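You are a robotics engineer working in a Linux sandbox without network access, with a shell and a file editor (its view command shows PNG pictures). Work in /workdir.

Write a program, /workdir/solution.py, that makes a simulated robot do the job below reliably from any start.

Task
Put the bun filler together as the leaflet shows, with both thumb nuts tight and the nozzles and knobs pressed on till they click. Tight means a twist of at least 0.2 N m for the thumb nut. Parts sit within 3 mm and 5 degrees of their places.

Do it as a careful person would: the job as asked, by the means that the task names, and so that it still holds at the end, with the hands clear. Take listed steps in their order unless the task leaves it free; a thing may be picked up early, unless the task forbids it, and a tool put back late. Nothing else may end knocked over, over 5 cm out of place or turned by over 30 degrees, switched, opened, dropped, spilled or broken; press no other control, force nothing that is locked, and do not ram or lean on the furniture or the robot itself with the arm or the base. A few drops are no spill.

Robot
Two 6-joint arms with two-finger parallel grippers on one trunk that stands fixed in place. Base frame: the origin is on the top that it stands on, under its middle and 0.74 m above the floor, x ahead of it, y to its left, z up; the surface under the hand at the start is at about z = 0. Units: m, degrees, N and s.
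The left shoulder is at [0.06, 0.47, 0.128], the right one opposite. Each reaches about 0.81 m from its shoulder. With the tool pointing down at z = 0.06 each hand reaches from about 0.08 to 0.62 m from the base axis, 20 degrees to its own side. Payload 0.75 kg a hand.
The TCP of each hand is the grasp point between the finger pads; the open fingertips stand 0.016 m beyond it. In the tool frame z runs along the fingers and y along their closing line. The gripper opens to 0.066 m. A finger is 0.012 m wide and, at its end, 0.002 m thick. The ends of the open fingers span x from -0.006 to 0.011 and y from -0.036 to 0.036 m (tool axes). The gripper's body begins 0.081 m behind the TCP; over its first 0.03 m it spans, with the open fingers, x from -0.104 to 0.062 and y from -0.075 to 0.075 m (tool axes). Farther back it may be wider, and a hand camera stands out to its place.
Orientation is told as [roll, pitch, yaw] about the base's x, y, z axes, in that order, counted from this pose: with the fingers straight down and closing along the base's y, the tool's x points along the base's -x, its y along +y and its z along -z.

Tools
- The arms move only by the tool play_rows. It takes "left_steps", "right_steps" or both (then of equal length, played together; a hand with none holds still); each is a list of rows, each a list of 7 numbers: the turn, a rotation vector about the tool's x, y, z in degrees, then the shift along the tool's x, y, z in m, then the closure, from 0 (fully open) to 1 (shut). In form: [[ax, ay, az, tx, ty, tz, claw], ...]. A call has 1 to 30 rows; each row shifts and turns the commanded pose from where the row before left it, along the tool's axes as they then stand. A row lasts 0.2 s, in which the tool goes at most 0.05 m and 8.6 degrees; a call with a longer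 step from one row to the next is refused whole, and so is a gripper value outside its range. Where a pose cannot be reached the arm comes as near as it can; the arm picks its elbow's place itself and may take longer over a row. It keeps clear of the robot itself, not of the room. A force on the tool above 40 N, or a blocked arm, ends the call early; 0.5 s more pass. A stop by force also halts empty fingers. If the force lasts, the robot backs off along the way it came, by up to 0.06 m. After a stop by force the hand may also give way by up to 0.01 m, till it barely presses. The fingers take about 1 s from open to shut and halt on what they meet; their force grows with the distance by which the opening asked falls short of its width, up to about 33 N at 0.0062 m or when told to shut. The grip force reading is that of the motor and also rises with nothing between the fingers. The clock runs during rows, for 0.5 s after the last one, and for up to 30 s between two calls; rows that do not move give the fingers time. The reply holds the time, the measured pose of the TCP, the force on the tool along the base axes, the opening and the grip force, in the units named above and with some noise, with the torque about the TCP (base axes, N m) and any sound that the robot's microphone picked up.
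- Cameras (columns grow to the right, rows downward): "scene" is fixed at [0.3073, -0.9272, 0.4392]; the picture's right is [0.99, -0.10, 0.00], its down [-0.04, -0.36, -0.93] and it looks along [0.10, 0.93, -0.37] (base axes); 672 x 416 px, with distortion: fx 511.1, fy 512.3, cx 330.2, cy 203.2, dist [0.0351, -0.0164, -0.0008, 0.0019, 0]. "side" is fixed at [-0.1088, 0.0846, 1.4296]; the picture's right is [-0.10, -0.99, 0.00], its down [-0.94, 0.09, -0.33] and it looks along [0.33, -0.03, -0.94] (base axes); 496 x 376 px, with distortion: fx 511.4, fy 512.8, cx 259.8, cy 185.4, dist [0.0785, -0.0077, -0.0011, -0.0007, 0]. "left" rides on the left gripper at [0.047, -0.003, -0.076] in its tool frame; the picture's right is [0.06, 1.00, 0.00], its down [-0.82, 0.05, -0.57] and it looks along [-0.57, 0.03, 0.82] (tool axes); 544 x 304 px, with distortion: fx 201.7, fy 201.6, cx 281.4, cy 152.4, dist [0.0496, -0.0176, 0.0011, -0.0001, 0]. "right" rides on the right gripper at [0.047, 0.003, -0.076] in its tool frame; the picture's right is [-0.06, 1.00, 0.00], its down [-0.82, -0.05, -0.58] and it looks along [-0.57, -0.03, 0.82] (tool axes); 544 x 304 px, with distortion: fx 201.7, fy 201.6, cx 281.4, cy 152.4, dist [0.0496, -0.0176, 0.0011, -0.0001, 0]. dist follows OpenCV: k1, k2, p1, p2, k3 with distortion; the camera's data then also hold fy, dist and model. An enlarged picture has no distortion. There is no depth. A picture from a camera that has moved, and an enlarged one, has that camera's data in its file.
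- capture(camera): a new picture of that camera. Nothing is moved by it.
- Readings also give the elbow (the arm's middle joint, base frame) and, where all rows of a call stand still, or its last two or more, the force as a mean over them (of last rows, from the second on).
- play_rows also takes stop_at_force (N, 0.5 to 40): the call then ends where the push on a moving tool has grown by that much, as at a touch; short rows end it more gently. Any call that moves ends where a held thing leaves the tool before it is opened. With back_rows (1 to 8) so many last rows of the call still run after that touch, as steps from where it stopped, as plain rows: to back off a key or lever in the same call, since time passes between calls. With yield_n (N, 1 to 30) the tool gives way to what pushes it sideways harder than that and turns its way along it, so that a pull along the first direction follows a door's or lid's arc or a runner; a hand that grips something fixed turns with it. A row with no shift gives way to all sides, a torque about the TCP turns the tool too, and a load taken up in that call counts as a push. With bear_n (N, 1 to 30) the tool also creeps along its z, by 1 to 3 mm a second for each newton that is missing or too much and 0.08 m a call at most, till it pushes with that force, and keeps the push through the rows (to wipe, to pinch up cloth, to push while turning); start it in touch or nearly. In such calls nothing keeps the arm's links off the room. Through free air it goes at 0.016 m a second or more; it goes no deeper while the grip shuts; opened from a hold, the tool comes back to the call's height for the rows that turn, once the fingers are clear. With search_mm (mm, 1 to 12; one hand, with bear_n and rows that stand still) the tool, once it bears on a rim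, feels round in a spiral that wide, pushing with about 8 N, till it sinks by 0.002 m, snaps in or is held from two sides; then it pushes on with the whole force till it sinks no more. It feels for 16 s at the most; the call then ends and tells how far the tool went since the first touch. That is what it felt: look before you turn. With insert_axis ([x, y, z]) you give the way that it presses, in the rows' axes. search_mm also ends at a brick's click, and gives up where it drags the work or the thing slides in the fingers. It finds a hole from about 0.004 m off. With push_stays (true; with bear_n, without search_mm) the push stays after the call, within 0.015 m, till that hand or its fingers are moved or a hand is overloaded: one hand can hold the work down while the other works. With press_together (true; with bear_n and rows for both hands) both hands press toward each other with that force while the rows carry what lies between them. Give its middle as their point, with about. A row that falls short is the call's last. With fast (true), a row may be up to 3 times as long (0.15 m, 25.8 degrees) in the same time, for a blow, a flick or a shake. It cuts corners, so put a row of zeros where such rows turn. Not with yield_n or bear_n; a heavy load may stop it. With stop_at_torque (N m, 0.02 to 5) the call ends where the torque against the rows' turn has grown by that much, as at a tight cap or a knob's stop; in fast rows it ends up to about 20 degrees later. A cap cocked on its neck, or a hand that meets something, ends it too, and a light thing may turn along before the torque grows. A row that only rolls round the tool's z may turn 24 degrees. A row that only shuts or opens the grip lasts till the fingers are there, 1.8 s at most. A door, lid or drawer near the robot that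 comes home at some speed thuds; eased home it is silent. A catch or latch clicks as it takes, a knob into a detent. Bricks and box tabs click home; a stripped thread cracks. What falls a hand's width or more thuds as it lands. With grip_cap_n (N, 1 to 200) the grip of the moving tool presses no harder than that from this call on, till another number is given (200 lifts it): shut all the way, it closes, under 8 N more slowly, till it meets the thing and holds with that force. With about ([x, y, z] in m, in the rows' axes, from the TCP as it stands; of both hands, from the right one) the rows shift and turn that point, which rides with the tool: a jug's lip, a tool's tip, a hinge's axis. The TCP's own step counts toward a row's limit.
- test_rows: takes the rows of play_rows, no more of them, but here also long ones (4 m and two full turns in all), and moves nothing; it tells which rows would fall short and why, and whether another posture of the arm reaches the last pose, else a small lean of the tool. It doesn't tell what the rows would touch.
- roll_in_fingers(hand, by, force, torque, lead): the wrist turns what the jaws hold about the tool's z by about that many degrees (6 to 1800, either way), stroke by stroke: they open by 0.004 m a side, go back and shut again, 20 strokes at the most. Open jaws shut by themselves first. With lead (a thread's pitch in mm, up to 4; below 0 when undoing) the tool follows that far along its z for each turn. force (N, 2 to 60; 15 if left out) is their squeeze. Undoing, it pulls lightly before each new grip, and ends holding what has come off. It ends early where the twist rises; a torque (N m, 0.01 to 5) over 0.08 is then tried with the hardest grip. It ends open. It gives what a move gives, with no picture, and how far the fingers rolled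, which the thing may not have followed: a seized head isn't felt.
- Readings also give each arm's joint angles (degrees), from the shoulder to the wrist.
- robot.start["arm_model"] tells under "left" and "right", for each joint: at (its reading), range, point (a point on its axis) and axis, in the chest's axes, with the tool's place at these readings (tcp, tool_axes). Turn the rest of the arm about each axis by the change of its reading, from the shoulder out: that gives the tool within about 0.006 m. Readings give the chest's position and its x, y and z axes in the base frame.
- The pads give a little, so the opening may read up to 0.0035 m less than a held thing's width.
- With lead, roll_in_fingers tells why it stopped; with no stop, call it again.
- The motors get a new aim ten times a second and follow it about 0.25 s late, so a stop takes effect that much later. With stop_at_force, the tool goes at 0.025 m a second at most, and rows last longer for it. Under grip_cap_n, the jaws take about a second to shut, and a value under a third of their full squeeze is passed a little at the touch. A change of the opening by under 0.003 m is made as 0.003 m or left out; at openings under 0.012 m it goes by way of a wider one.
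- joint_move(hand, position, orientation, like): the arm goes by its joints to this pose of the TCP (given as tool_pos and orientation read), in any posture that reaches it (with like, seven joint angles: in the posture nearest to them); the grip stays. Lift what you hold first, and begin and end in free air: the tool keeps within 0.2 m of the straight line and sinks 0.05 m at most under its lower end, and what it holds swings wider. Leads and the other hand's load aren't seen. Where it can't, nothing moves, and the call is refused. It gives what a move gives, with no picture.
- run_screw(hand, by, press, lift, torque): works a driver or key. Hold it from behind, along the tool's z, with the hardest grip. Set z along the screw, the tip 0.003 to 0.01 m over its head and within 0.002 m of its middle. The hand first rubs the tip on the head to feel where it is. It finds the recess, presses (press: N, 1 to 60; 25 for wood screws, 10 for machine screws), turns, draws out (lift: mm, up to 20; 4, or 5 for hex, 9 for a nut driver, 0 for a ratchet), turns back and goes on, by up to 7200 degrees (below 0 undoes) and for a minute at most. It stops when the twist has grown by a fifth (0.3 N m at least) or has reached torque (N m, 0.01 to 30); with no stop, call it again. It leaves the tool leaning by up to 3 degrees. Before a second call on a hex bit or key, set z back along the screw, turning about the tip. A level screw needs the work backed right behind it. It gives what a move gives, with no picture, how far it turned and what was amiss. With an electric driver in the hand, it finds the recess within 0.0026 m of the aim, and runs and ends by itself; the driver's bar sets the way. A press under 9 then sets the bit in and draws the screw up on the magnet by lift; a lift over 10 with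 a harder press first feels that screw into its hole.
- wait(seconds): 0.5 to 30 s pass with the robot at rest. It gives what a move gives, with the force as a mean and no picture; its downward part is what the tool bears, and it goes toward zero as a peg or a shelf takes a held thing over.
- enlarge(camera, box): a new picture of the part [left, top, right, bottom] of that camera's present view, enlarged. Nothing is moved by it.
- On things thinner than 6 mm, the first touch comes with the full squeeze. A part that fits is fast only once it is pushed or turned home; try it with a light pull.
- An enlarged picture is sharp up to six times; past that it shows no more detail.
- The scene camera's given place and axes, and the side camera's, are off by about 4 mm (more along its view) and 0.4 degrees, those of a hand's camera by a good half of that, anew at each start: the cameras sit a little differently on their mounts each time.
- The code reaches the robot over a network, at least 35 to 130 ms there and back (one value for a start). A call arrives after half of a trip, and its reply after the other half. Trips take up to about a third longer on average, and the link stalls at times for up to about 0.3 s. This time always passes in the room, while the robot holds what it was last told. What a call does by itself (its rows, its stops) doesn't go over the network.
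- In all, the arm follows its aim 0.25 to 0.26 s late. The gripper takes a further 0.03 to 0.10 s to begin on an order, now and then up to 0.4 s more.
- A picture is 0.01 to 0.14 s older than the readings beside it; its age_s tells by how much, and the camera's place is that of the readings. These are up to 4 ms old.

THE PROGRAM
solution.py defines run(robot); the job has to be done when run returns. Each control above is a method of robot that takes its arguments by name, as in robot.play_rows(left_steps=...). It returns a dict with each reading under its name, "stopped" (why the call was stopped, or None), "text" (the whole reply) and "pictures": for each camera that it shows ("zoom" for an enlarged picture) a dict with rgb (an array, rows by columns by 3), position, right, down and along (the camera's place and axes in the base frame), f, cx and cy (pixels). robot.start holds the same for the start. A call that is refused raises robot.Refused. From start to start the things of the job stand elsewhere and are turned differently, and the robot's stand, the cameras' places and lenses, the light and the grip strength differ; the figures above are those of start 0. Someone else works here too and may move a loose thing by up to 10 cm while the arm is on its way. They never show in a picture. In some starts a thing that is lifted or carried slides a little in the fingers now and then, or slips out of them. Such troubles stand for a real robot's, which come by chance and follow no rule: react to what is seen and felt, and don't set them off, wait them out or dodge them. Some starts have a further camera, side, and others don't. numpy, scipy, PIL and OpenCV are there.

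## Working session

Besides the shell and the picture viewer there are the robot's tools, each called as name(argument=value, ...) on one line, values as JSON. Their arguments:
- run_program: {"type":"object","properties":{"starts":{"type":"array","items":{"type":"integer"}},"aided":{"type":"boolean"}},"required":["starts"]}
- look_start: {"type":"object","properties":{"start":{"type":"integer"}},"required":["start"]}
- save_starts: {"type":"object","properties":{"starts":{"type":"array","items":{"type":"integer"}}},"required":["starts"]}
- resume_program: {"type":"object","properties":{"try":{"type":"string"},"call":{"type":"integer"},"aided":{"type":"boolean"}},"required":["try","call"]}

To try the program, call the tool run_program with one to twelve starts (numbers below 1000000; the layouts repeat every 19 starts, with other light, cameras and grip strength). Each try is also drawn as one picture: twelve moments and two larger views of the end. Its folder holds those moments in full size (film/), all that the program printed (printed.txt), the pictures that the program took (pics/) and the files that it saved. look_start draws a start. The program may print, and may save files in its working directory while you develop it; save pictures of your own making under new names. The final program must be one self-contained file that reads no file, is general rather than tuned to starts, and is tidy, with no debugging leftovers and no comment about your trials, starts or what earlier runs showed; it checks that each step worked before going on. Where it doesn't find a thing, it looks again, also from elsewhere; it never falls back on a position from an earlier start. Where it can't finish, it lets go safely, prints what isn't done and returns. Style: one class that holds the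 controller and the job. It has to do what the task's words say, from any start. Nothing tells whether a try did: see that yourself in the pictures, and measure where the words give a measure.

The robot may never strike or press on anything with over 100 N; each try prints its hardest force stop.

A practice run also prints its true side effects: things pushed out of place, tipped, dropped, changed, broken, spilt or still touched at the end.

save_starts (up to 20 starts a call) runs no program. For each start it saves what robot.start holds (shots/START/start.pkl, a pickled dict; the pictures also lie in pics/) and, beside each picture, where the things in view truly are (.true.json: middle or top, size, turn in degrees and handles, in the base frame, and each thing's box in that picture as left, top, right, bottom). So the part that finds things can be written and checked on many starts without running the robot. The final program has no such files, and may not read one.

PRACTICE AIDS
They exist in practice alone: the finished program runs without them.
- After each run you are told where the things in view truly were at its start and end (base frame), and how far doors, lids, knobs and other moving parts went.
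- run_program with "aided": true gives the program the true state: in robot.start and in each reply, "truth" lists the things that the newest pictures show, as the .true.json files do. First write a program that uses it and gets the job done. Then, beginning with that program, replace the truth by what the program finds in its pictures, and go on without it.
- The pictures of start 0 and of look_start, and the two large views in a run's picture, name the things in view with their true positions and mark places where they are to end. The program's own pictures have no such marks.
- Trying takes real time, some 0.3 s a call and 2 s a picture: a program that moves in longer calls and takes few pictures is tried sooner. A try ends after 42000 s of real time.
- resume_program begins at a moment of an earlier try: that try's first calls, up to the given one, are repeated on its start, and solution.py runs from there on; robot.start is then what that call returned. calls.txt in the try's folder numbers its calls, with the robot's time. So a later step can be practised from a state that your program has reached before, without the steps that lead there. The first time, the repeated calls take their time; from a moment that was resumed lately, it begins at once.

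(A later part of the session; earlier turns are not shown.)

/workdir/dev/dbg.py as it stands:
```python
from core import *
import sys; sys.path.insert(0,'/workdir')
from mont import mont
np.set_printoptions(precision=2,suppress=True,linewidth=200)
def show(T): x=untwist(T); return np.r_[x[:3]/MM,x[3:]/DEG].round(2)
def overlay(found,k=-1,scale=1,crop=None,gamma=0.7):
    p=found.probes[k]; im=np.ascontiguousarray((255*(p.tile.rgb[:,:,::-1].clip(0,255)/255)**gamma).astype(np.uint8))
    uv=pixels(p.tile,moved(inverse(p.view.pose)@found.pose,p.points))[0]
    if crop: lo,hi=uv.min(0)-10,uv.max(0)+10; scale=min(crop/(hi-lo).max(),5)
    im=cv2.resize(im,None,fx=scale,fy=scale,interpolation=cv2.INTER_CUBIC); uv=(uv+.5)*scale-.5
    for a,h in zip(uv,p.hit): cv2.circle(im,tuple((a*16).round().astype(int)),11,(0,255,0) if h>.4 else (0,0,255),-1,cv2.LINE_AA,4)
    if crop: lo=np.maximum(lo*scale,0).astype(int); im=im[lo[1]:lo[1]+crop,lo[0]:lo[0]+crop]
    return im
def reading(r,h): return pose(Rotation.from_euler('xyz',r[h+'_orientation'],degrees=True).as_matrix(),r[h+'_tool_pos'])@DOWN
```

```bash
cd /workdir; cat src/b_parts.py; cat dev/harness.py
```

```text
# ---------------------------------------------------------------- the gripper (tool frame, mm)

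FULL_OPENING = 0.066
GRIP = shift(3.3 * MM, 0, 12 * MM)
FINGER = hull([(8.4, y, 15.9) for y in (0, 1.5)] + [(-1.4, y, 15.6) for y in (0, 1.5)]
              + [(29, 6, -46), (29, 23, -48), (24, 7, -59), (24, 26, -59), (-23, 6, -50), (-23, 24, -50)]
              + [(x, y, -72) for x in (-22, 20) for y in (8, 26)])
OPEN_FINGERTIPS = [wires(*[[(x, side * (33 + y), z) for x, y, z in line] for side in (1, -1) for line in (
    ((8.4, 0, 15.9), (-1.4, 0, 15.6)), ((-1.4, 0, 15.6), (-8.97, 1.9, -8)), ((8.4, 2.18, 15.9), (13.89, 10, -8)))])]
GRIPPER_BODY = np.vstack([hull([(x, y, z) for x in xs for y in ys for z in zs]).skin for xs, ys, zs in (
    ((-32, 32), (-75, 75), (-76, -100)), ((32, 62), (-10, 10), (-68, -95)),
    ((-105, -32), (-23, 23), (-83, -135)), ((-32, 32), (-32, 32), (-100, -215)))])
STANDS = ([lathe([(115, 0), (115, 25), (75, 25), (75, 190), (0, 190)], (60, y, 0), 9) for y in (470, -470)]
          + [lathe([(48, 0), (48, 90), (32, 90), (32, 220), (0, 220)], step=9)])


def finger_poses(opening):
    return [shift(0, side * opening / 2, 0) @ np.diag([1, side, 1, 1]) for side in (1, -1)]


def hand_points(opening):
    return np.vstack([moved(T, FINGER.skin) for T in finger_poses(opening)] + [GRIPPER_BODY])


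# ---------------------------------------------------------------- the filler (mm)

DECK = 36
INLETS = [(34, 17.5), (88, 17.5)]
OUTLETS = [(34, -38.5), (88, -38.5)]
STUDS = [(-24, 17.5), (146, 17.5)]
HOPPER = (-111.4, 5.4)
BASE = ([slab((328, 123.1, 32), (0.2, 0, 4), step=4, rounding=1.5)]
        + [lathe([(13.2, 0), (13.2, 7.2), (11.25, 7.2), (11.25, 0)], (*at, DECK)) for at in INLETS + OUTLETS]
        + [lathe([(11.45, 0), (11.45, 7.2), (3.6, 7.2), (3.6, 31), (2.9, 32), (0, 32)], (*at, DECK)) for at in STUDS]
        + [lathe([(20, 0), (20, 8), (49.7, 40), (49.7, 115.2), (47.4, 115.2), (47.4, 42), (0, 8)],
                 (*HOPPER, DECK), step=3)])
BASE_FEATURES = np.array([(x, y, DECK) for x in (-40, 165) for y in (-62, 62)]) * MM

TABLE = (0.03, -0.56), (0.72, 0.58)
BASE_PLACES, LEAFLET_PLACES = ((0.26, -0.22), (0.54, 0.26)), ((0.42, -0.3), (0.7, 0.3))
ELBOW_ROOM, CLUTTER_HEIGHT = 0.12, 0.11
LEAFLET_LEAN = spin(Y, -60 * DEG)
LEAFLET_BOARD = [slab((300, 420, 3), (150, 0, -3), step=6)]
LEAFLET_ROOM = [hull([(x, y, z) for x, z in ((0, 0), (150, 262), (188, 0)) for y in (-212, 212)], 4)]


def kind(name, colour, shape, grip, width, rests=(0, 90, 180), turned=True, scope=1, top=None):
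    """A kind of part.

    It is gripped grip mm above its foot, where it is width mm wide.  It can rest on a table with its
    axis leaning by so many degrees, the likeliest first.  A scope over 1 asks for a less enlarged picture.  A part
    that may sit tight has a top: the opening and the height at which fingertips can press on it.
    """
    leans = spin(Y, np.array(rests) * DEG)
    middle = shape.box.mean(0)
    stances = pose(place=-moved(leans, middle[None])[:, 0] * (1, 1, 0)) @ leans
    return Record(name=name, colour=colour, shapes=[shape], skin=shape.skin, grip=grip * MM, width=width * MM,
                  turned=turned, height=2 * middle[Z], frame=middle + (shape.box - middle) * scope,
                  top=top and np.array(top) * MM,
                  stances=lift(-moved(stances, shape.skin)[..., Z].min(1)) @ stances,
                  holds=lift(grip * MM) @ spin(Y, -np.arange(-175, 181, 5) * DEG) @ DOWN @ inverse(GRIP))


VALVE = lathe([(0, 0), (9.4, 0), (9.9, 0.5), (9.9, 8), (5.9, 8), (5.9, 21), (4.9, 22), (0, 22)], step=1)
KINDS = {k.name: k for k in (
    kind("inlet valve", "red", VALVE, 16, 11.8, (0, 107, 180), top=(0, 22)),
    kind("outlet valve", "blue", VALVE, 16, 11.8, (0, 107, 180), top=(0, 22)),
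    kind("barrel", "grey", lathe([(14.4, 0), (23, 0), (23, 7), (18.5, 7), (18.5, 69), (17.5, 70), (14.4, 70),
                                  (14.4, 0)]), 52, 37, (0, 94.2, 180)),
    kind("clamp plate", "green", slab((200, 56, 9), holes=[(-85, 5), (-27, 19.5), (27, 19.5), (85, 5)]),
         6.5, 56, (0,), turned=False),
    kind("thumb nut", "yellow", lathe([(4.25, 0), (10, 0), (10, 8.3), (13.6, 8.3), (13.6, 20.7), (12.5, 22),
                                       (4.25, 22), (4.25, 0)], step=1), 16, 27.6, scope=3),
    kind("piston", "grey", lathe([(0, 0), (13.9, 0), (13.9, 12.5), (7, 12.5), (7, 63.5), (4, 63.5), (4, 87),
                                  (3, 88), (0, 88)]), 55, 14, (0, 97.6), top=(0, 88)),
    kind("rod guide", "yellow", lathe([(7.5, 0), (13.7, 0), (13.7, 6), (18.4, 6), (18.4, 16), (7.5, 16),
                                       (7.5, 0)]), 12, 36.8, top=(23, 16)),
    kind("push bar", "black", slab((100, 26, 14), holes=[(-27, 5), (27, 5)]), 8, 26, (0,), turned=False),
    kind("knob", "red", lathe([(0, 11), (4, 11), (4, 0), (10.4, 0), (10.4, 14.7), (7, 18), (0, 18)], step=1),
         9.5, 20.8, top=(0, 18)),
    kind("nozzle", "grey", lathe([(0, 24), (14.3, 24), (14.3, 0), (17.9, 0), (17.9, 27), (5.9, 35), (3.4, 35),
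                                  (2.9, 68), (0, 68)]), 46, 6.5, (90, 0, 110.3), top=(14, 34)),
    kind("lid", "grey", lathe([(0, 0), (47, 0), (47, 7.5), (52, 7.5), (52, 11), (10.5, 11), (11.9, 33.6),
                               (10, 36), (0, 36)], step=2.5), 23, 22.6, (0,), top=(0, 36)),
)}


def steps(name, places, height, gate, over=0, finish="set", mate=None):
    """Steps of the leaflet, in mm above the table: the part's foot ends at height, has a narrow
    fit to find at gate and has to be brought in above over.  The mate is the part that it meets."""
    return [Record(kind=KINDS[name], seat=shift(x * MM, y * MM, height * MM), finish=finish, mate=mate,
                   gate=(gate - height) * MM, over=(max(over, gate) - height) * MM) for x, y in places]


MIDDLE = [tuple(np.mean(INLETS, 0))]
STEPS = (steps("inlet valve", INLETS, DECK, 44) + steps("outlet valve", OUTLETS, DECK, 44)
         + steps("barrel", INLETS, DECK, 44, 58)
         + steps("clamp plate", MIDDLE, 43, 106, mate="barrel")
         + steps("thumb nut", STUDS, 52, 68, finish="screw")
         + steps("piston", INLETS, 64, 106, mate="barrel")
         + steps("rod guide", INLETS, 100, 127.5, 152, mate="piston")
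         + steps("push bar", MIDDLE, 127.5, 152, mate="piston")
         + steps("knob", INLETS, 141.5, 152, finish="click", mate="piston")
         + steps("nozzle", OUTLETS, DECK, 44, 58, finish="click")
         + steps("lid", [HOPPER], 143.5, 151))
THREAD_PITCH, THREAD_LENGTH, TIGHT = 1.25 * MM, 8 * MM, 0.22
NUT_OPENING = KINDS["thumb nut"].width + 7 * MM
CATCH_HEIGHT, ATTEMPTS = 3 * MM, 7
"""Practice harness: logging, overlays, checkpoints."""
import sys,os,pickle,time,copy,traceback
import core
from dbg import *
class Tap:
    def __init__(s,robot): s._r=robot; s.n=0; s.start=robot.start; s.Refused=robot.Refused; s.t=robot.start.get('time_s',0); s.f=open('log.txt','a',buffering=1); s.texts=open('texts.txt','a',buffering=1); s.truth=robot.start.get('truth')
    def __getattr__(s,k):
        fn=getattr(s._r,k)
        def call(**a):
            r=fn(**a); s.n+=1; s.t=r.get('time_s',s.t); s.truth=r.get('truth') or s.truth
            if k!='enlarge':
                s.texts.write(f'--- {s.n} {k} {({x:(y if not x.endswith("steps") else len(y)) for x,y in a.items()})}\n{r["text"]}\n')
                if r['stopped']: s.log('STOP',r['stopped'][:110])
                x=[l for l in r['text'].split('\n') if l and not l.startswith(('left','right','chest','time','stop'))]
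                if x: s.log('TEXT',x,[k for k in r if 'sound' in k or 'heard' in k])
            return r
        return call
    def log(s,*a): s.f.write(f'[{s.n} {s.t:.0f}s] '+' '.join(f'{x:.2f}' if isinstance(x,float) else str(x) for x in a)+'\n')
class P(pickle.Pickler):
    def persistent_id(s,o):
        if isinstance(o,Record) and getattr(o,'name',None) in KINDS and KINDS[o.name] is o: return o.name
class U(pickle.Unpickler):
    def persistent_load(s,n): return KINDS[n]
def dump(o,f): P(open(f,'wb')).dump(o)
def load(f): return U(open(f,'rb')).load()
def checkpoint(job,name):
    st={k:v for k,v in vars(job).items() if k not in('robot',) and not callable(v)}
    dump(dict(st=st,n=job.robot.n,pics=job.robot.start['pictures'],t=job.robot.t),f'ck_{name}.pkl'); job.robot.log('checkpoint',name)
def restore(cls,tap,path,back=0):
    d=load(path); job=cls.__new__(cls); vars(job).update(oriented=True,seat_empty=True); vars(job).update(d['st']); job.robot=tap; job.reply=d['st'].get('reply',tap.start); tap.start=dict(tap.start,pictures=d['pics']); tap.n=d['n']-back; return job
def snap(job,name,im):
    os.makedirs('dbg',exist_ok=True); cv2.imwrite(f'dbg/{job.robot.n:04d}_{name}.jpg',im,[cv2.IMWRITE_JPEG_QUALITY,88])
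def slim(view):
    return Record(camera=view.camera,pose=view.pose,fingers=[T for _,T in view.bodies],pics=[t.pic for t in view.tiles])
def fat(v):
    return Record(camera=v.camera,pose=v.pose,bodies=[([FINGER],T) for T in v.fingers],tiles=[_tile_of(dict(p,rgb=cv2.imread(p['rgb'])[:,:,::-1]) if isinstance(p['rgb'],str) else p) for p in v.pics])
_tile=core.tile_of
def _tile_of(p,w=None):
    w=p['white'] if w is None else w; t=_tile(p,w); t.pic=dict(p,white=w); return t
core.tile_of=_tile_of
import functools,inspect
class Traced(BunFillerAssembler):
    """Logs what the job does."""
    snaps=True
    def log(s,*a): s.robot.log(*a)
    def trace(s):
        s.__dict__.setdefault('moves',[]); s.__dict__.setdefault('views',[]); f0=core.__dict__.setdefault('_fit0',core.fit); s0=core.__dict__.setdefault('_seek0',core.seek); depth=[0]
        def note(f,guess,tag,view,shapes,a,k):
            fr=sys._getframe(2); who=fr.f_code.co_name
            if who=='examine': who=fr.f_back.f_code.co_name
            if who not in SNAP: return
            s.log('    ',who,tag,f'q{f.quality:.2f} e{f.extent:.0f}',show(inverse(guess)@f.pose).round(1))
            if s.snaps and f.probes: snap(s,who+'_'+tag,overlay(f))
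        def fit(view,shapes,guess,*a,**k):
            f=f0(view,shapes,guess,*a,**k)
            if not depth[0]: note(f,guess,'fit',view,shapes,a,k)
            return f
        def seek(view,shapes,guess,*a,**k):
            depth[0]+=1
            try: f=s0(view,shapes,guess,*a,**k)
            finally: depth[0]-=1
            note(f,guess,'seek',view,shapes,a,k); return f
        core.fit,core.seek=fit,seek
        def pr(*a):
            s.log('PRINT',*a); print(*a)
        core.print=pr
    def drive(s,hand,path,speed=1.0,free=True,**o):
        a=s.arms[hand]; r=dict(h=hand,q0=s.joints(hand),goal=np.array(path[-1]),d0=a.direction.copy(),drift=a.drift.copy(),droop=a.droop[1],free=free,t0=s.robot.t,tip=s.tip(hand),held=a.held.kind.name if a.held else None,off=a.offset.copy())
        ok=super().drive(hand,path,speed,free,**o)
        r.update(q=s.joints(hand),d=a.direction.copy(),cmd=a.command.copy(),t=s.robot.t,ok=ok); s.moves.append(r); return ok
    def where(s,hand,seat): return (show(inverse(seat)@s.held_pose(hand))[:3].round(1) if s.arms[hand].held else None),'F',s.reply[hand+'_force']
    def settle(s,hand,target,*a,**k):
        n=s.robot.n; ok=super().settle(hand,target,*a,**k); s.log('   settle',ok,s.robot.n-n,((s.tool(hand)-target)[:3]@np.r_[s.tip(hand),1]/MM).round(1)); return ok
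    def sink(s,hand,seat,*a,**k):
        s._seat=seat; ok=super().sink(hand,seat,*a,**k); s.log('  SINK',ok,*s.where(hand,seat)); return ok
    def stir(s,hand,*a,**k):
        s.log('   stir from',*s.where(hand,s._seat)); return super().stir(hand,*a,**k)
    def bear(s,hand,target,force):
        super().bear(hand,target,force); s.log('   bear',force,((s.tool(hand)-target)[:3]@np.r_[s.tip(hand),1]/MM).round(1),*s.where(hand,s._seat),s.opening(hand)/MM)
    def press(s,hand,target,force):
        s._pt=target; s._pl=[]
        try: super().press(hand,target,force)
        finally: s._pt=None
        s.log('  PRESS',force,s.clicked,' '.join(s._pl))
    def follow(s,hand,postures,push=0,**o):
        ok=super().follow(hand,postures,push,**o)
        if getattr(s,'_pt',None) is not None: s._pl.append('%.0f:%.1f,%.1f,%.1f/%.0f'%(push,*(s.miss(hand,s._pt)/MM),s.reply[hand+'_force'][2]))
        return ok
    def insert(s,hand,step):
        if step.finish!='set': checkpoint(s,'pre%d'%[x is step for x in STEPS].index(True))
        return super().insert(hand,step)
    def plan(s,thing,step):
        t=time.process_time(); m=super().plan(thing,step); tl=lambda T:int(round(np.arctan2(-T[2,0],-T[2,2])/DEG))
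        s.log('PLAN',thing.kind.name,(thing.pose[:3,3]/MM).round(),None if m is None else f'{m.hand} {tl(m.take)}/{tl(m.put)} cost {m.cost:.1f} to {"seat" if m.place is None else (m.place[:3,3]/MM).round()}',f'{time.process_time()-t:.0f}s'); return m
    def measure_hold(s,hand,view=None):
        super().measure_hold(hand,view); a=s.arms[hand]
        s.log('   hold',(a.hold@lift(a.held.kind.grip))[:3,3].round(4)/MM,'axis',(np.arcsin(a.hold[:2,2])/DEG).round(1),'w',s.opening(hand)/MM)
    def spot(s,view):
        s.views.append(dict(view=slim(view),known=list(s.things),close=[],base=s.base,leaflet=s.leaflet)); t=time.process_time(); n=len(s.things); super().spot(view)
        s.log('SPOT',view.camera,(view.pose[:3,3]/MM).round(),f'{time.process_time()-t:.0f}s',len(s.views[-1]['close']),'looks',[x.kind.name for x in s.things[n:]])
        snap(s,'wide',view.tiles[0].pic['rgb'][:,:,::-1])
    def identify(s,camera,rivals):
        s._ex=[]; rivals=list(rivals); n=len(s.things); ex=s.examine
        def examine(view,kind,T,*a):
            f=ex(view,kind,T,*a); s._ex.append((view,kind,T,f)); return f
        s.examine=examine
        try: super().identify(camera,rivals)
        finally: del s.examine
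        ok=len(s.things)>n
        s.views[-1]['close'].append(dict(view=slim(s._ex[0][0]),rivals=rivals,ok=ok,res=[(k.name,T,f.quality,f.extent,f.pose) for v,k,T,f in s._ex]))
        v,k,T,f=max(s._ex,key=lambda e:e[3].quality); s._ex=None
        if f.probes:
            im=overlay(f); cv2.putText(im,f'{ok} {k.name} {T[2,2]:.1f} q{f.quality:.2f} s{max(g.score for g in rivals):.2f}',(5,25),0,.8,(0,255,255),2); snap(s,'id',im)
    def placement(s,hand,thing,step):
        e=super().placement(hand,thing,step); s.log('PLACED',thing.kind.name,show(e).round(1),'clicked',s.clicked,s.truth(s.base@step.seat@lift(thing.kind.height/2))); return e
    def truth(s,T):
        try:
            tr=s.robot.truth
            if not tr: return ''
            if isinstance(tr,dict): tr=tr['things']
            b=min(tr,key=lambda t:length(np.array(t['centre'])-T[:3,3]))
            return f"truth {b['name']} {((np.array(b['centre'])-T[:3,3])/MM).round()} tilt {b.get('tilt')}" if length(np.array(b['centre'])-T[:3,3])<.03 else ''
        except Exception as e: return repr(e)+str(s.robot.truth)[:200]
    def rolling_grasp(s,*a):
        t=time.process_time(); h,T,st=r=super().rolling_grasp(*a); s._home=T
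        s.log('STROKES',h+'%.0f'%(st/DEG),'tilt%.0f,%.0f/e%.0f'%(T[2,0]/DEG,T[2,1]/DEG,joints_for(h,T)[2]/DEG),'%.0fs'%(time.process_time()-t)); return r
    def wrist_torque(s,hand):
        t=super().wrist_torque(hand); q=s.joints(hand)[5]
        if s.opening(hand)<.031: s._w=t,q,(((s.tool(hand)-s._home)@lift(.012))[:3,3]/MM).round(1)
        else:
            s._k+=1
            if s._k%6==1 or t-s._w[0]>.1: s.log('   turn',s._k,s._w[2],'twist',float(t-s._w[0]),'windup',float((q-s._w[1])/DEG))
        return t
    def tighten(s,*a):
        s._k=0; ok=super().tighten(*a); s.log('SCREWED',ok,s._k); return ok
    def search(s,*a,**k):
        super().search(*a,**k); s.log('MISSING',[k.name for k in s.missing()])
    def carry_out(s,step):
        i=[x is step for x in STEPS].index(True); s.log('STEP',i,step.kind.name); s._seat=s.base@step.seat; super().carry_out(step); checkpoint(s,i)
    def go(s,first=None,last=len(STEPS)):
        s.trace()
        try:
            if first is None:
                if not s.persist(s.get_bearings): return
                s.log('base',show(s.base),'leaflet',None if s.leaflet is None else show(s.leaflet)); checkpoint(s,'bearings')
            if first in (None,'search'):
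                if not s.persist(s.search): return
                for t in s.things: s.log('  thing',t.kind.name,(middle_of(t.kind,t.pose)/MM).round(),t.pose[:3,2].round(2),s.truth(t.pose@lift(t.kind.height/2)))
                checkpoint(s,'search'); first=0
            for i in range(first,last):
                if not s.persist(s.carry_out,STEPS[i]): s.log('FAILED',i); print('FAILED',i); break
            else: s.log('DONE',last)
            s.persist(s.park)
        except Exception: s.log(traceback.format_exc()); print(traceback.format_exc())
        checkpoint(s,'end')
def again(robot,run,name,first,last=len(STEPS),cls=Traced):
    import glob
    restore(cls,Tap(robot),glob.glob(f'/workdir/runs/{run}*/ck_{name}.pkl')[0]).go(first,last)
SNAP=('locate','measure_hold','measure_seat','measure_filler','placement')
```

```bash
cd /workdir; cat src/c_vision.py src/d_motion.py
```

```text
# ---------------------------------------------------------------- seeing
#
# A view is a camera's pose, its tiles (enlarged pictures) and the bodies, as (shapes, pose),
# that may stand in its way.

HUES = {"red": (1, 0.25), "yellow": (44, 0.25), "green": (145, 0.1), "blue": (220, 0.25)}


def tile_of(picture, white):
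    rgb = cv2.GaussianBlur((picture["rgb"] / white).astype(np.float32), (0, 0), 0.7)
    gain = 1 / (32 * (cv2.blur(rgb.mean(2), (25, 25))[..., None] + 30))
    gx, gy = (cv2.Scharr(rgb, cv2.CV_32F, *order) * gain for order in ((1, 0), (0, 1)))
    return Record(rgb=rgb, gx=gx, gy=gy, f=float(picture["f"]), size=np.array(rgb.shape[1::-1]),
                  centre=np.array([picture["cx"], picture["cy"]]) - 0.5,
                  noise=1.5 * float(np.median(np.abs(gx[::3, ::3]))), maps={})


def white_of(picture):
    """The colour cast of a camera that sees mostly grey things."""
    rgb = picture["rgb"].reshape(-1, 3)[::7] + 1.0
    rgb = rgb[rgb.sum(1) > np.median(rgb.sum(1))]
    return np.median(rgb / rgb.mean(1, keepdims=True), 0)


def camera_pose(picture):
    u, _, v = np.linalg.svd(np.c_[picture["right"], picture["down"], picture["along"]])
    return pose(u @ v, picture["position"])


def pixels(tile, points):
    """Where points, given in the camera's frame, fall in the tile, and whether they do."""
    uv = points[..., :2] / np.maximum(points[..., 2:], 1e-3) * tile.f + tile.centre
    return uv, ((uv > 2) & (uv < tile.size - 3)).all(-1) & (points[..., Z] > 0.02)


def in_sight(eye, points, bodies):
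    free = np.ones(len(points), bool)
    for shapes, T in bodies:
        back = inverse(T)
        local_eye, local = moved(back, eye[None])[0], moved(back, points)
        for shape in shapes:
            free[free] = ~shape.hides(local_eye, local[free])
    return free


def outline(view, shapes, T, bodies=()):
    """Points, tangents and weights, in the body's frame, of the edges that the view shows."""
    eye = (inverse(T) @ view.pose)[:3, 3]
    points, tangents, normals, weights = map(np.concatenate, zip(*(shape.edges(eye) for shape in shapes)))
    keep = weights > 0
    lifted = points[keep] + 0.15 * MM * normals[keep] + 0.3 * MM * unit(eye - points[keep])
    keep[keep] = in_sight(view.pose[:3, 3], moved(T, lifted), [*view.bodies, (shapes, T), *bodies])
    return points[keep], tangents[keep], weights[keep]


def edge_map(tile, slack):
    """For eight directions, how well an edge of that direction shows within slack pixels."""
    if slack not in tile.maps:
        xx, yy, xy = (cv2.GaussianBlur(a.sum(2), (0, 0), 0.8)
                      for a in (tile.gx * tile.gx, tile.gy * tile.gy, tile.gx * tile.gy))
        c, s = xx - yy, 2 * xy
        power = np.hypot(c, s) + 1e-12
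        strength = power / (power + 6 * np.median(power[::3, ::3]))
        disc = cv2.getStructuringElement(cv2.MORPH_ELLIPSE, (2 * slack + 1,) * 2)
        layers = []
        for angle in np.arange(8, dtype=np.float32) * np.float32(np.pi / 4):
            agreeing = strength * np.maximum((c * np.cos(angle) + s * np.sin(angle)) / power, 0) ** 2
            layers.append(cv2.GaussianBlur(cv2.dilate(agreeing, disc), (0, 0), 0.5 + slack / 2))
        tile.maps[slack] = np.array(layers) - 0.6 * np.roll(layers, 4, 0)
    return tile.maps[slack]


def match(view, tile, slack, poses, edges, most=120):
    """How well an outline agrees with the picture at each of many poses."""
    points, tangents, weights = (a[::len(a) // most + 1].astype(np.float32) for a in edges)
    relative = (inverse(view.pose) @ poses).astype(np.float32)
    points, tangents = moved(relative, points), tangents @ np.swapaxes(relative[:, :3, :3], 1, 2)
    uv, inside = pixels(tile, points)
    along = tangents[..., :2] * points[..., 2:] - points[..., :2] * tangents[..., 2:]
    layer = np.round(np.arctan2(along[..., X], -along[..., Y]) * 8 / np.pi).astype(int) % 8
    uv = np.where(inside[..., None], uv + 0.5, 0).astype(int)
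    scores = np.where(inside, edge_map(tile, slack)[layer, uv[..., Y], uv[..., X]], 0.1)
    return scores @ weights / (weights.sum() + 1e-9)


def probe(view, tile, T, edges, reach):
    """The picture's edges that cross each outline point's normal within reach pixels."""
    points, tangents, weights = edges
    relative = inverse(view.pose) @ T
    seen = moved(relative, points)
    uv, keep = pixels(tile, seen)
    along = pixels(tile, moved(relative, points + 1e-4 * tangents))[0] - uv
    keep &= length(along) * seen[:, Z] > 0.2e-4 * tile.f
    if not keep.any():
        return None
    uv, along = uv[keep], unit(along[keep])
    across = np.c_[-along[:, Y], along[:, X]]
    steps = np.arange(-reach - 1, reach + 2)
    rakes = [((uv + side * along)[:, None] + steps[:, None] * across[:, None]).astype(np.float32)
             for side in (-1.3, 0, 1.3)]
    gx, gy = (sum(cv2.remap(g, rake, None, cv2.INTER_LINEAR) for rake in rakes) / 5.2 for g in (tile.gx, tile.gy))
    slope, skew = (length(gx * d[:, X, None, None] + gy * d[:, Y, None, None]) for d in (across, along))
    left, middle, right = slope[:, :-2], slope[:, 1:-1], slope[:, 2:]
    power = np.maximum(middle - 1.3 * skew[:, 1:-1] - 0.8 * tile.noise, 0) ** 2
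    trust = ((middle > left) & (middle >= right)) * power / (power + (2 * tile.noise + 0.002) ** 2)
    trust *= 0.7 + 0.3 * middle / (middle.max(1, keepdims=True) + 1e-9)
    offset = steps[1:-1] + (0.5 * (right - left) / np.maximum(2 * middle - left - right, 1e-9)).clip(-1, 1)
    best = np.argsort(-trust, 1)[:, :4]
    return Record(view=view, tile=tile, points=points[keep], weights=weights[keep], across=across,
                  found=(uv * across).sum(1)[:, None] + np.take_along_axis(offset, best, 1),
                  trust=np.take_along_axis(trust, best, 1))


def fit(view, shapes, guess, spread, bodies=(), start=None, reaches=(8, 4, 3)):
    """Fits a body, expected at guess with covariance spread, to the view's edges.

    Returns its pose, the information that the picture gave, the share of its outline that was
    found (quality) and how much outline there was to look for (extent).
    """
    T, prior = guess if start is None else start, np.linalg.inv(spread)
    for reach in reaches:
        edges = outline(view, shapes, T, bodies)
        probes = [p for tile in view.tiles for p in [probe(view, tile, T, edges, reach)] if p]
        if not probes:
            return Record(pose=guess, information=np.zeros((6, 6)), quality=0, extent=0, probes=[])
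        for blur in np.geomspace(reach / 2, max(reach / 5, 0.7), 6):
            relative = inverse(view.pose) @ T
            information, pull = np.zeros((6, 6)), np.zeros(6)
            for p in probes:
                seen = moved(relative, p.points)
                miss = p.found - (pixels(p.tile, seen)[0] * p.across).sum(1)[:, None]
                share = p.trust * np.exp(-0.5 * (miss / blur) ** 2)
                p.hit, total = share.max(1), share.sum(1)
                weight = p.weights * total / (total + 0.25) / (2 * blur) ** 2
                depth = np.maximum(seen[:, 2:], 0.02)
                rate = np.c_[p.across, -(p.across * seen[:, :2] / depth).sum(1)] * p.tile.f / depth
                rate = rate @ relative[:3, :3]
                rate = np.c_[rate, np.cross(p.points, rate)]
                information += rate.T @ (rate * weight[:, None])
                pull += rate.T @ (weight * (share * miss).sum(1) / (total + 1e-12))
            T = T @ twist(np.linalg.solve(information + prior, pull - prior @ untwist(inverse(guess) @ T)))
    extent = sum(p.weights.sum() for p in probes)
    return Record(pose=T, information=information, extent=extent, probes=probes,
                  quality=sum(p.weights @ p.hit for p in probes) / (extent + 4))


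def seek(view, shapes, guess, spread, bodies=(), slacks=(5, 2)):
    """Like fit, for a body that may be many pixels from where it is expected."""
    random, root = np.random.default_rng(0), np.linalg.cholesky(spread)
    tile, starts = view.tiles[0], [guess]
    for number, slack in enumerate(slacks):
        kept = []
        for start in starts:
            edges = outline(view, shapes, start, bodies)
            trials = start @ twist(random.normal(size=(1500 // len(starts), 6)) @ root.T * 0.3 ** number)
            kept += list(trials[np.argsort(-match(view, tile, slack, trials, edges))[:4 // len(starts)]])
        starts = kept
    fits = [fit(view, shapes, guess, spread, bodies, start) for start in [guess] + starts]
    return max(fits, key=lambda found: found.quality)


def sweep(view, shapes, stances, spots, slack):
    """For each stance, the score and the pose of its best match on one of the spots."""
    found = []
    for stance in stances:
        edges = outline(Record(pose=view.pose, bodies=[]), shapes, pose(place=spots.mean(0)) @ stance)
        trials = pose(place=spots) @ stance
        scores = match(view, view.tiles[0], slack, trials, edges, 70)
        found.append((scores.max(), trials[scores.argmax()]))
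    return sorted(found, key=lambda option: -option[0])


def tint(tile, colour):
    """Where the tile shows that colour."""
    if colour not in tile.maps:
        hue, saturation, value = cv2.split(cv2.cvtColor(tile.rgb, cv2.COLOR_RGB2HSV))
        if colour in HUES:
            wanted, least = HUES[colour]
            shown = (np.abs((hue - wanted + 180) % 360 - 180) < 21) & (saturation > least) & (value > 12)
        elif colour == "black":
            shown = (saturation < 0.4) & (value < 0.8 * np.percentile(value, 70))
        else:
            shown = saturation < 0.2
        tile.maps[colour] = shown.astype(np.float32)
    return tile.maps[colour]


def sample(view, tile, image, points):
    """The image's values where it shows the points, and whether it does."""
    uv, inside = pixels(tile, moved(inverse(view.pose), points))
    uv = np.where(inside[:, None], uv + 0.5, 0).astype(int)
    return image[uv[:, Y], uv[:, X]] * inside, inside


def colour_share(view, kind, T, bodies=()):
    """How much of what can be seen of a part at T has its colour."""
    eye, points = view.pose[:3, 3], moved(T, kind.skin)
    points = points[in_sight(eye, points + 0.5 * MM * unit(eye - points), [*view.bodies, (kind.shapes, T), *bodies])]
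    shown, inside = sample(view, view.tiles[-1], tint(view.tiles[-1], kind.colour), points)
    return shown.sum() / max(inside.sum(), 1)


def middle_of(kind, T):
    return (T @ lift(kind.height / 2))[:3, 3]


def guesses(view, kind, spots, bodies):
    """Poses, with their scores, at which a wide view may show a part of that kind resting on a spot."""
    tile, found = view.tiles[0], []
    busy = cv2.blur((length(np.dstack([tile.gx, tile.gy])) > 6 * tile.noise + 0.02).astype(np.float32), (15, 15))
    promise = np.minimum(busy / 0.1, cv2.blur(tint(tile, kind.colour), (7, 7)) / 0.4)
    for number, stance in enumerate(kind.stances):
        middles = spots + middle_of(kind, stance)
        likely = sample(view, tile, promise, middles)[0] >= 1
        likely[likely] = in_sight(view.pose[:3, 3], middles[likely], bodies)
        turns = np.arange(0, 180, 6) if not kind.turned else np.arange(0, 360, 15) if stance[Z, Z] ** 2 < 0.9 else [0]
        patches = np.floor(spots[likely, :2] / 0.05) @ (1, 1000)
        for patch in np.unique(patches):
            score, T = sweep(view, kind.shapes, spin(Z, np.array(turns) * DEG) @ stance,
                             spots[likely][patches == patch], 1)[0]
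            found.append(Record(kind=kind, pose=T, score=score, stance=number, middle=middle_of(kind, T)))
    return found


def table_doubt(kind, T, millimetres):
    """Covariance of a part that rests on the table about so many mm from T."""
    round_from_above = kind.turned and abs(T[Z, Z]) > 0.9
    level = inverse(T) @ pose(place=middle_of(kind, T))
    return doubt((millimetres, millimetres, 1.5), (0.5, 0.5, 0.05 if round_from_above else millimetres), level)


def at_rest(kind, T):
    """The resting pose nearest to T that has the part's grip in the same place."""
    stance = kind.stances[np.abs(kind.stances[:, Z, Z] - T[Z, Z]).argmin()]
    if not kind.turned:
        stance = spin(Z, heading(T)) @ stance
    elif abs(stance[Z, Z]) < 0.9:
        stance = spin(Z, np.arctan2(T[Y, Z], T[X, Z])) @ stance
    return pose(stance[:3, :3], (T @ lift(kind.grip))[:3, 3]) @ lift(-kind.grip)


# ---------------------------------------------------------------- the controller and the job

class BunFillerAssembler:

    def __init__(self, robot):
        self.robot = robot
        self.reply = robot.start
        self.arms = {}
        for hand in HANDS:
            self.arms[hand] = Record(command=self.likely_command(hand), claw=0.0,
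                                     mount=inverse(self.read_pose(hand)) @ camera_pose(robot.start["pictures"][hand]),
                                     offset=np.zeros(6), direction=np.zeros(6), droop=np.zeros(6),
                                     drift=np.zeros(2), held=None, hold=None, move=None)
        self.base = self.leaflet = self.area = self.last_seen = self.hand = None
        self.things = []
        self.oriented, self.clicked, self.seat_empty = False, False, True
        self.random = np.random.default_rng(0)

    # ------------------------------------------------------------ readings

    def read_pose(self, hand):
        axes = Rotation.from_euler("xyz", self.reply[hand + "_orientation"], degrees=True).as_matrix()
        return pose(axes, self.reply[hand + "_tool_pos"]) @ DOWN

    def likely_command(self, hand):
        """The commanded pose that leaves the hanging arm where it is."""
        q = joints_for(hand, self.read_pose(hand))
        return tool_at(hand, q - 0.7 * joint_lag(hand, q, 0))

    def joints(self, hand):
        return joints_for(hand, self.read_pose(hand)) + self.arms[hand].offset

    def tool(self, hand):
        return tool_at(hand, self.joints(hand))

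    def opening(self, hand):
        return self.reply[hand + "_gripper_width"]

    def wrist_torque(self, hand):
        return self.tool(hand)[:3, Z] @ self.reply[hand + "_torque"]

    def held_pose(self, hand):
        return self.tool(hand) @ self.arms[hand].hold

    def tip(self, hand):
        """The point of the tool that leads: the foot of what it holds, else the grip."""
        arm = self.arms[hand]
        return (arm.hold if arm.held else GRIP)[:3, 3]

    def miss(self, hand, target):
        """How far the tip is from where that tool pose has it."""
        return (self.tool(hand) - target)[:3] @ np.r_[self.tip(hand), 1]

    # ------------------------------------------------------------ moving

    def play(self, hand, commands, rest=1):
        """Sends the tool through these commanded poses.  True if it went all the way."""
        arm, rows = self.arms[hand], []
        for target in commands:
            step = untwist(inverse(arm.command) @ target)
            most = (23 if length(step[:5]) < 1e-6 else 8.4) * DEG
            for pieces in range(int(max(length(step[:3]) / 0.048, length(step[3:]) / most)) + 1, 0, -1):
                step = untwist(inverse(arm.command) @ target) / pieces
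                turn, way = (step[3:] / DEG).round(2), step[:3].round(4)
                rows.append([*turn, *way, arm.claw])
                arm.command = arm.command @ twist(np.r_[way, turn * DEG])
        rows = np.array(rows + [[0] * 6 + [arm.claw]] * rest, float).tolist()
        for first in range(0, len(rows), 30):
            self.reply = self.robot.play_rows(**{hand + "_steps": rows[first:first + 30]})
            for sound in re.findall("snap|click|pop", str(self.reply.get("heard"))):
                self.clicked = sound != "pop"
            if self.reply["stopped"] or "out of reach" in self.reply["text"]:
                arm.command = self.read_pose(hand) if self.reply["stopped"] else self.likely_command(hand)
                arm.direction, arm.drift = np.zeros(6), np.zeros(2)
                if arm.held:
                    self.check_hold(hand)
                return False
        return True

    def follow(self, hand, postures, push=0, rest=1):
        """Goes through true joint angles, leading each joint by what friction holds back.

        With a push (N), the joints are also led by what they give when the tool bears down so hard,
        and the tool is led outward, as it would else slide toward the shoulder when the part yields.
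        """
        arm, before, commands = self.arms[hand], self.joints(hand), []
        for q, force in zip(postures, np.broadcast_to(push, len(postures))):
            arm.direction = np.clip(arm.direction + (q - before) / (0.1 * DEG), -1, 1)
            give = joint_give(hand, q, self.tip(hand))
            if force:
                arm.direction = np.where(np.abs(give) > 0.03 * DEG, np.sign(give), arm.direction)
            command = q - arm.offset - arm.droop - joint_lag(hand, q, arm.direction) + force * give
            command = tool_at(hand, np.clip(command, JOINT_LOW - 3 * DEG, JOINT_HIGH + 3 * DEG))
            outward = 0.2 * MM * force * unit((command[:3, 3] - SHOULDER[hand])[:2])
            commands.append(shift(*outward - arm.drift, 0) @ command)
            before = q
        return self.play(hand, commands, rest)

    def drive(self, hand, path, speed=1.0, free=True):
        """Follows a path of joint angles smoothly; in free air it learns from where it ends."""
        arm = self.arms[hand]
        path = np.vstack([self.joints(hand), path])
        tools = tool_at(hand, path)
        steps = untwist(inverse(tools[:-1]) @ tools[1:])
        cost = np.maximum(length(steps[:, :3]) / 0.04, length(steps[:, 3:]) / (7.5 * DEG)) / speed
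        clock = np.r_[0, np.cumsum(cost + 1e-9)]
        count = int(clock[-1] + 1.2 * min(np.sqrt(clock[-1]), 2) + 0.8) or 1
        pace = np.minimum(np.minimum(np.arange(count) + 1, (count - np.arange(count)) * 0.6), 2)
        times = np.cumsum(pace) / pace.sum() * clock[-1]
        arm.drift = arm.drift * np.exp(-length(steps[:, :3]).sum() / 0.3)
        arrived = self.follow(hand, np.transpose([np.interp(times, clock, joint) for joint in path.T]))
        if free and self.reply["stopped"]:
            raise RuntimeError(f"the {hand} arm has met something on its way")
        if free and arrived:
            self.learn(hand, tools[-1])
        return arrived

    def learn(self, hand, target):
        """Corrects the arm's aim by how it has missed that pose."""
        arm, miss = self.arms[hand], self.miss(hand, target).clip(-6 * MM, 6 * MM)
        lever = max(length((target[:3, 3] - SHOULDER[hand])[:2]), 0.35)
        turn = untwist(self.tool(hand) @ inverse(target))[3:].clip(-2 * DEG, 2 * DEG) * (0.15, 0.15, 0.4)
        arm.drift = np.clip(arm.drift + 0.6 * miss[:2], -10 * MM, 10 * MM)
        arm.droop[1] = np.clip(arm.droop[1] - 0.6 * miss[Z] / lever, -1.2 * DEG, 1.2 * DEG)
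        arm.command = pose(Rotation.from_rotvec(turn).as_matrix() @ arm.command[:3, :3], arm.command[:3, 3])

    @staticmethod
    def line(hand, start, end):
        """Joint angles along the straight way between two tool poses."""
        step = untwist(inverse(start) @ end)
        count = int(max(length(step[:3]) / 0.008, length(step[3:]) / (4 * DEG))) + 1
        return joints_for(hand, start @ twist(np.outer(np.arange(1, count + 1) / count, step)))

    def glide(self, hand, target, speed=0.4, free=True):
        self.drive(hand, self.line(hand, self.tool(hand), target), speed, free)

    def settle(self, hand, target, within, tries=5):
        """Glides to a pose and trims it until the tip is within so many mm, across and up."""
        for attempt in range(tries):
            self.glide(hand, target)
            miss = self.miss(hand, target) / MM
            if length(miss[:2]) < within[0] and abs(miss[Z]) < within[1]:
                return True
            if attempt and length(miss) > 10:
                raise RuntimeError(f"the {hand} hand does not get to its place")
        return False

    def roll(self, hand, angle):
        """Turns the last joint alone, so that the others, held by friction, keep their place."""
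        if not self.play(hand, [self.arms[hand].command @ spin(Z, angle)], 0):
            raise RuntimeError(f"the {hand} hand cannot turn freely")

    def set_opening(self, hand, opening, rest=1):
        self.arms[hand].claw = float(np.clip(1 - opening / FULL_OPENING, 0, 1))
        return self.play(hand, [], rest)

    # ------------------------------------------------------------ keeping clear

    def pose_of(self, thing):
        return self.base @ thing.pose if thing.state == "seated" else thing.pose

    def bodies(self, without=()):
        """Everything known to stand on the table, as (shapes, pose)."""
        found = [(thing.kind.shapes, self.pose_of(thing)) for thing in self.things
                 if thing.state != "held" and not any(thing is other for other in without)]
        found += [(STANDS, np.eye(4))]
        found += [(BASE, self.base)] if self.base is not None else []
        return found + ([(LEAFLET_ROOM, self.leaflet)] if self.leaflet is not None else [])

    def gaps(self, cloud, without=(), far=0.04):
        """How far each point is from all that stands on the table, up to far."""
        gap = np.full(cloud.shape[:-1], far)
        flat = cloud.reshape(-1, 3)
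        low, high = flat.min(0, initial=np.inf) - far, flat.max(0, initial=-np.inf) + far
        for shapes, T in self.bodies(without):
            for shape in shapes:
                corners = moved(T, shape.box)
                if (corners.min(0) < high).all() and (corners.max(0) > low).all():
                    near = ((cloud > corners.min(0) - far) & (cloud < corners.max(0) + far)).all(-1)
                    gap[near] = np.minimum(gap[near], shape.distance(moved(inverse(T), cloud[near])))
        return gap

    def outside(self, points):
        """How far points lie outside the area where the job's things were found; other things may stand there."""
        if self.area is None:
            return np.zeros(points.shape[:-1])
        return (points[..., :2] @ self.area.equations[:, :2].T + self.area.equations[:, 2]).max(-1)

    def clearance(self, hand, q, points, without=()):
        """For each posture, the least gap between the room and the forearm or the tool's points."""
        elbow, wrist, tool = arm_frames(hand, q)
        share = np.linspace(0, 0.6, 5)[:, None]
        forearm = wrist[:, None, :3, 3] * (1 - share) + elbow[:, None, :3, 3] * share
        cloud = moved(tool, points)
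        return np.min([self.gaps(cloud, without).min(1), cloud[:, points[:, Z] < -0.04, Z].min(1),
                       np.maximum(ELBOW_ROOM - self.outside(cloud), cloud[..., Z] - CLUTTER_HEIGHT).min(1),
                       self.gaps(forearm, without, 0.08).min(1) - 0.04], 0)

    def carried_points(self, hand):
        arm = self.arms[hand]
        points = hand_points(self.opening(hand))
        return np.vstack([points, moved(arm.hold, arm.held.kind.skin[::3])]) if arm.held else points

    def raised(self, hand, T, height):
        """Postures that take the tool straight up to height, drawn in where the arm is too short."""
        up = shift(0, 0, np.linspace(0, max(height - T[Z, 3], 0), 8)[1:]) @ T
        wrist = up[:, :3, 3] - up[:, :3, Z] * HAND_LENGTH - SHOULDER[hand]
        reach = max(length(T[:3, 3] - T[:3, Z] * HAND_LENGTH - SHOULDER[hand]), 0.58)
        excess = length(wrist[:, :2]) - np.sqrt(np.maximum(reach ** 2 - wrist[:, Z] ** 2, 0))
        up[:, :2, 3] -= unit(wrist[:, :2]) * np.maximum(excess, 0)[:, None]
        return np.clip(joints_for(hand, up), JOINT_LOW - 4 * DEG, JOINT_HIGH + 4 * DEG)

    def above(self, hand, T, height):
        return tool_at(hand, self.raised(hand, T, T[Z, 3] + height)[-1])

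    def travel(self, hand, goal):
        """Takes the tool to a pose, with the other arm out of the way."""
        self.hand, other = hand, HANDS[hand == "left"]
        if length(self.tool(other)[:2, 3] - self.home(other)[:2, 3]) > 0.05:
            self.move_clear(other, self.home(other))
        self.move_clear(hand, goal)

    def move_clear(self, hand, goal):
        for _ in range(3):
            if self.drive(hand, self.clear_way(hand, goal), 0.8 if self.arms[hand].held else 1.0):
                return
        raise RuntimeError(f"the {hand} arm falls short of its goal")

    def clear_way(self, hand, goal):
        """Postures along the shortest of several ways to a pose that is clear."""
        start, points = self.tool(hand), self.carried_points(hand)
        first, last = self.joints(hand), joints_for(hand, goal)
        ways = [[first, last]]
        for via in ([], [joints_for(hand, self.home(hand))]):
            for height in (0.14, 0.2, 0.26, 0.32)[2 * len(via):]:
                ways.append([first, *self.raised(hand, start, height), *via,
                             *self.raised(hand, goal, height)[::-1], last])
        best = None
        for way in map(np.array, ways):
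            run = np.r_[0, np.cumsum((np.abs(np.diff(way, axis=0)) * (0.6, 0.6, 0.4, 0.2, 0.2, 0.1)).max(1) + 1e-9)]
            at = np.linspace(0, run[-1], int(run[-1] / 0.012) + 2)
            path = np.transpose([np.interp(at, run, joint) for joint in way.T])
            gap = self.clearance(hand, path, points)
            low = moved(tool_at(hand, path), points)[..., Z].min(1)
            short = 0
            for have, want in ((gap, 0.025), (low, 0.04)):
                need = np.minimum(0.6 * have[0] + 0.12 * at, 0.6 * have[-1] + 0.12 * at[::-1]).clip(max=want)
                short = max(short, (need - have)[1:].max())
            if best is None or short < best[0] - MM:
                best = short, path
            if short <= 0:
                break
        return best[1][1:]

    @staticmethod
    def home(hand):
        side = np.sign(SHOULDER[hand][Y])
        return shift(0.29, 0.38 * side, 0.27) @ spin(Z, -20 * DEG * side) @ DOWN
```

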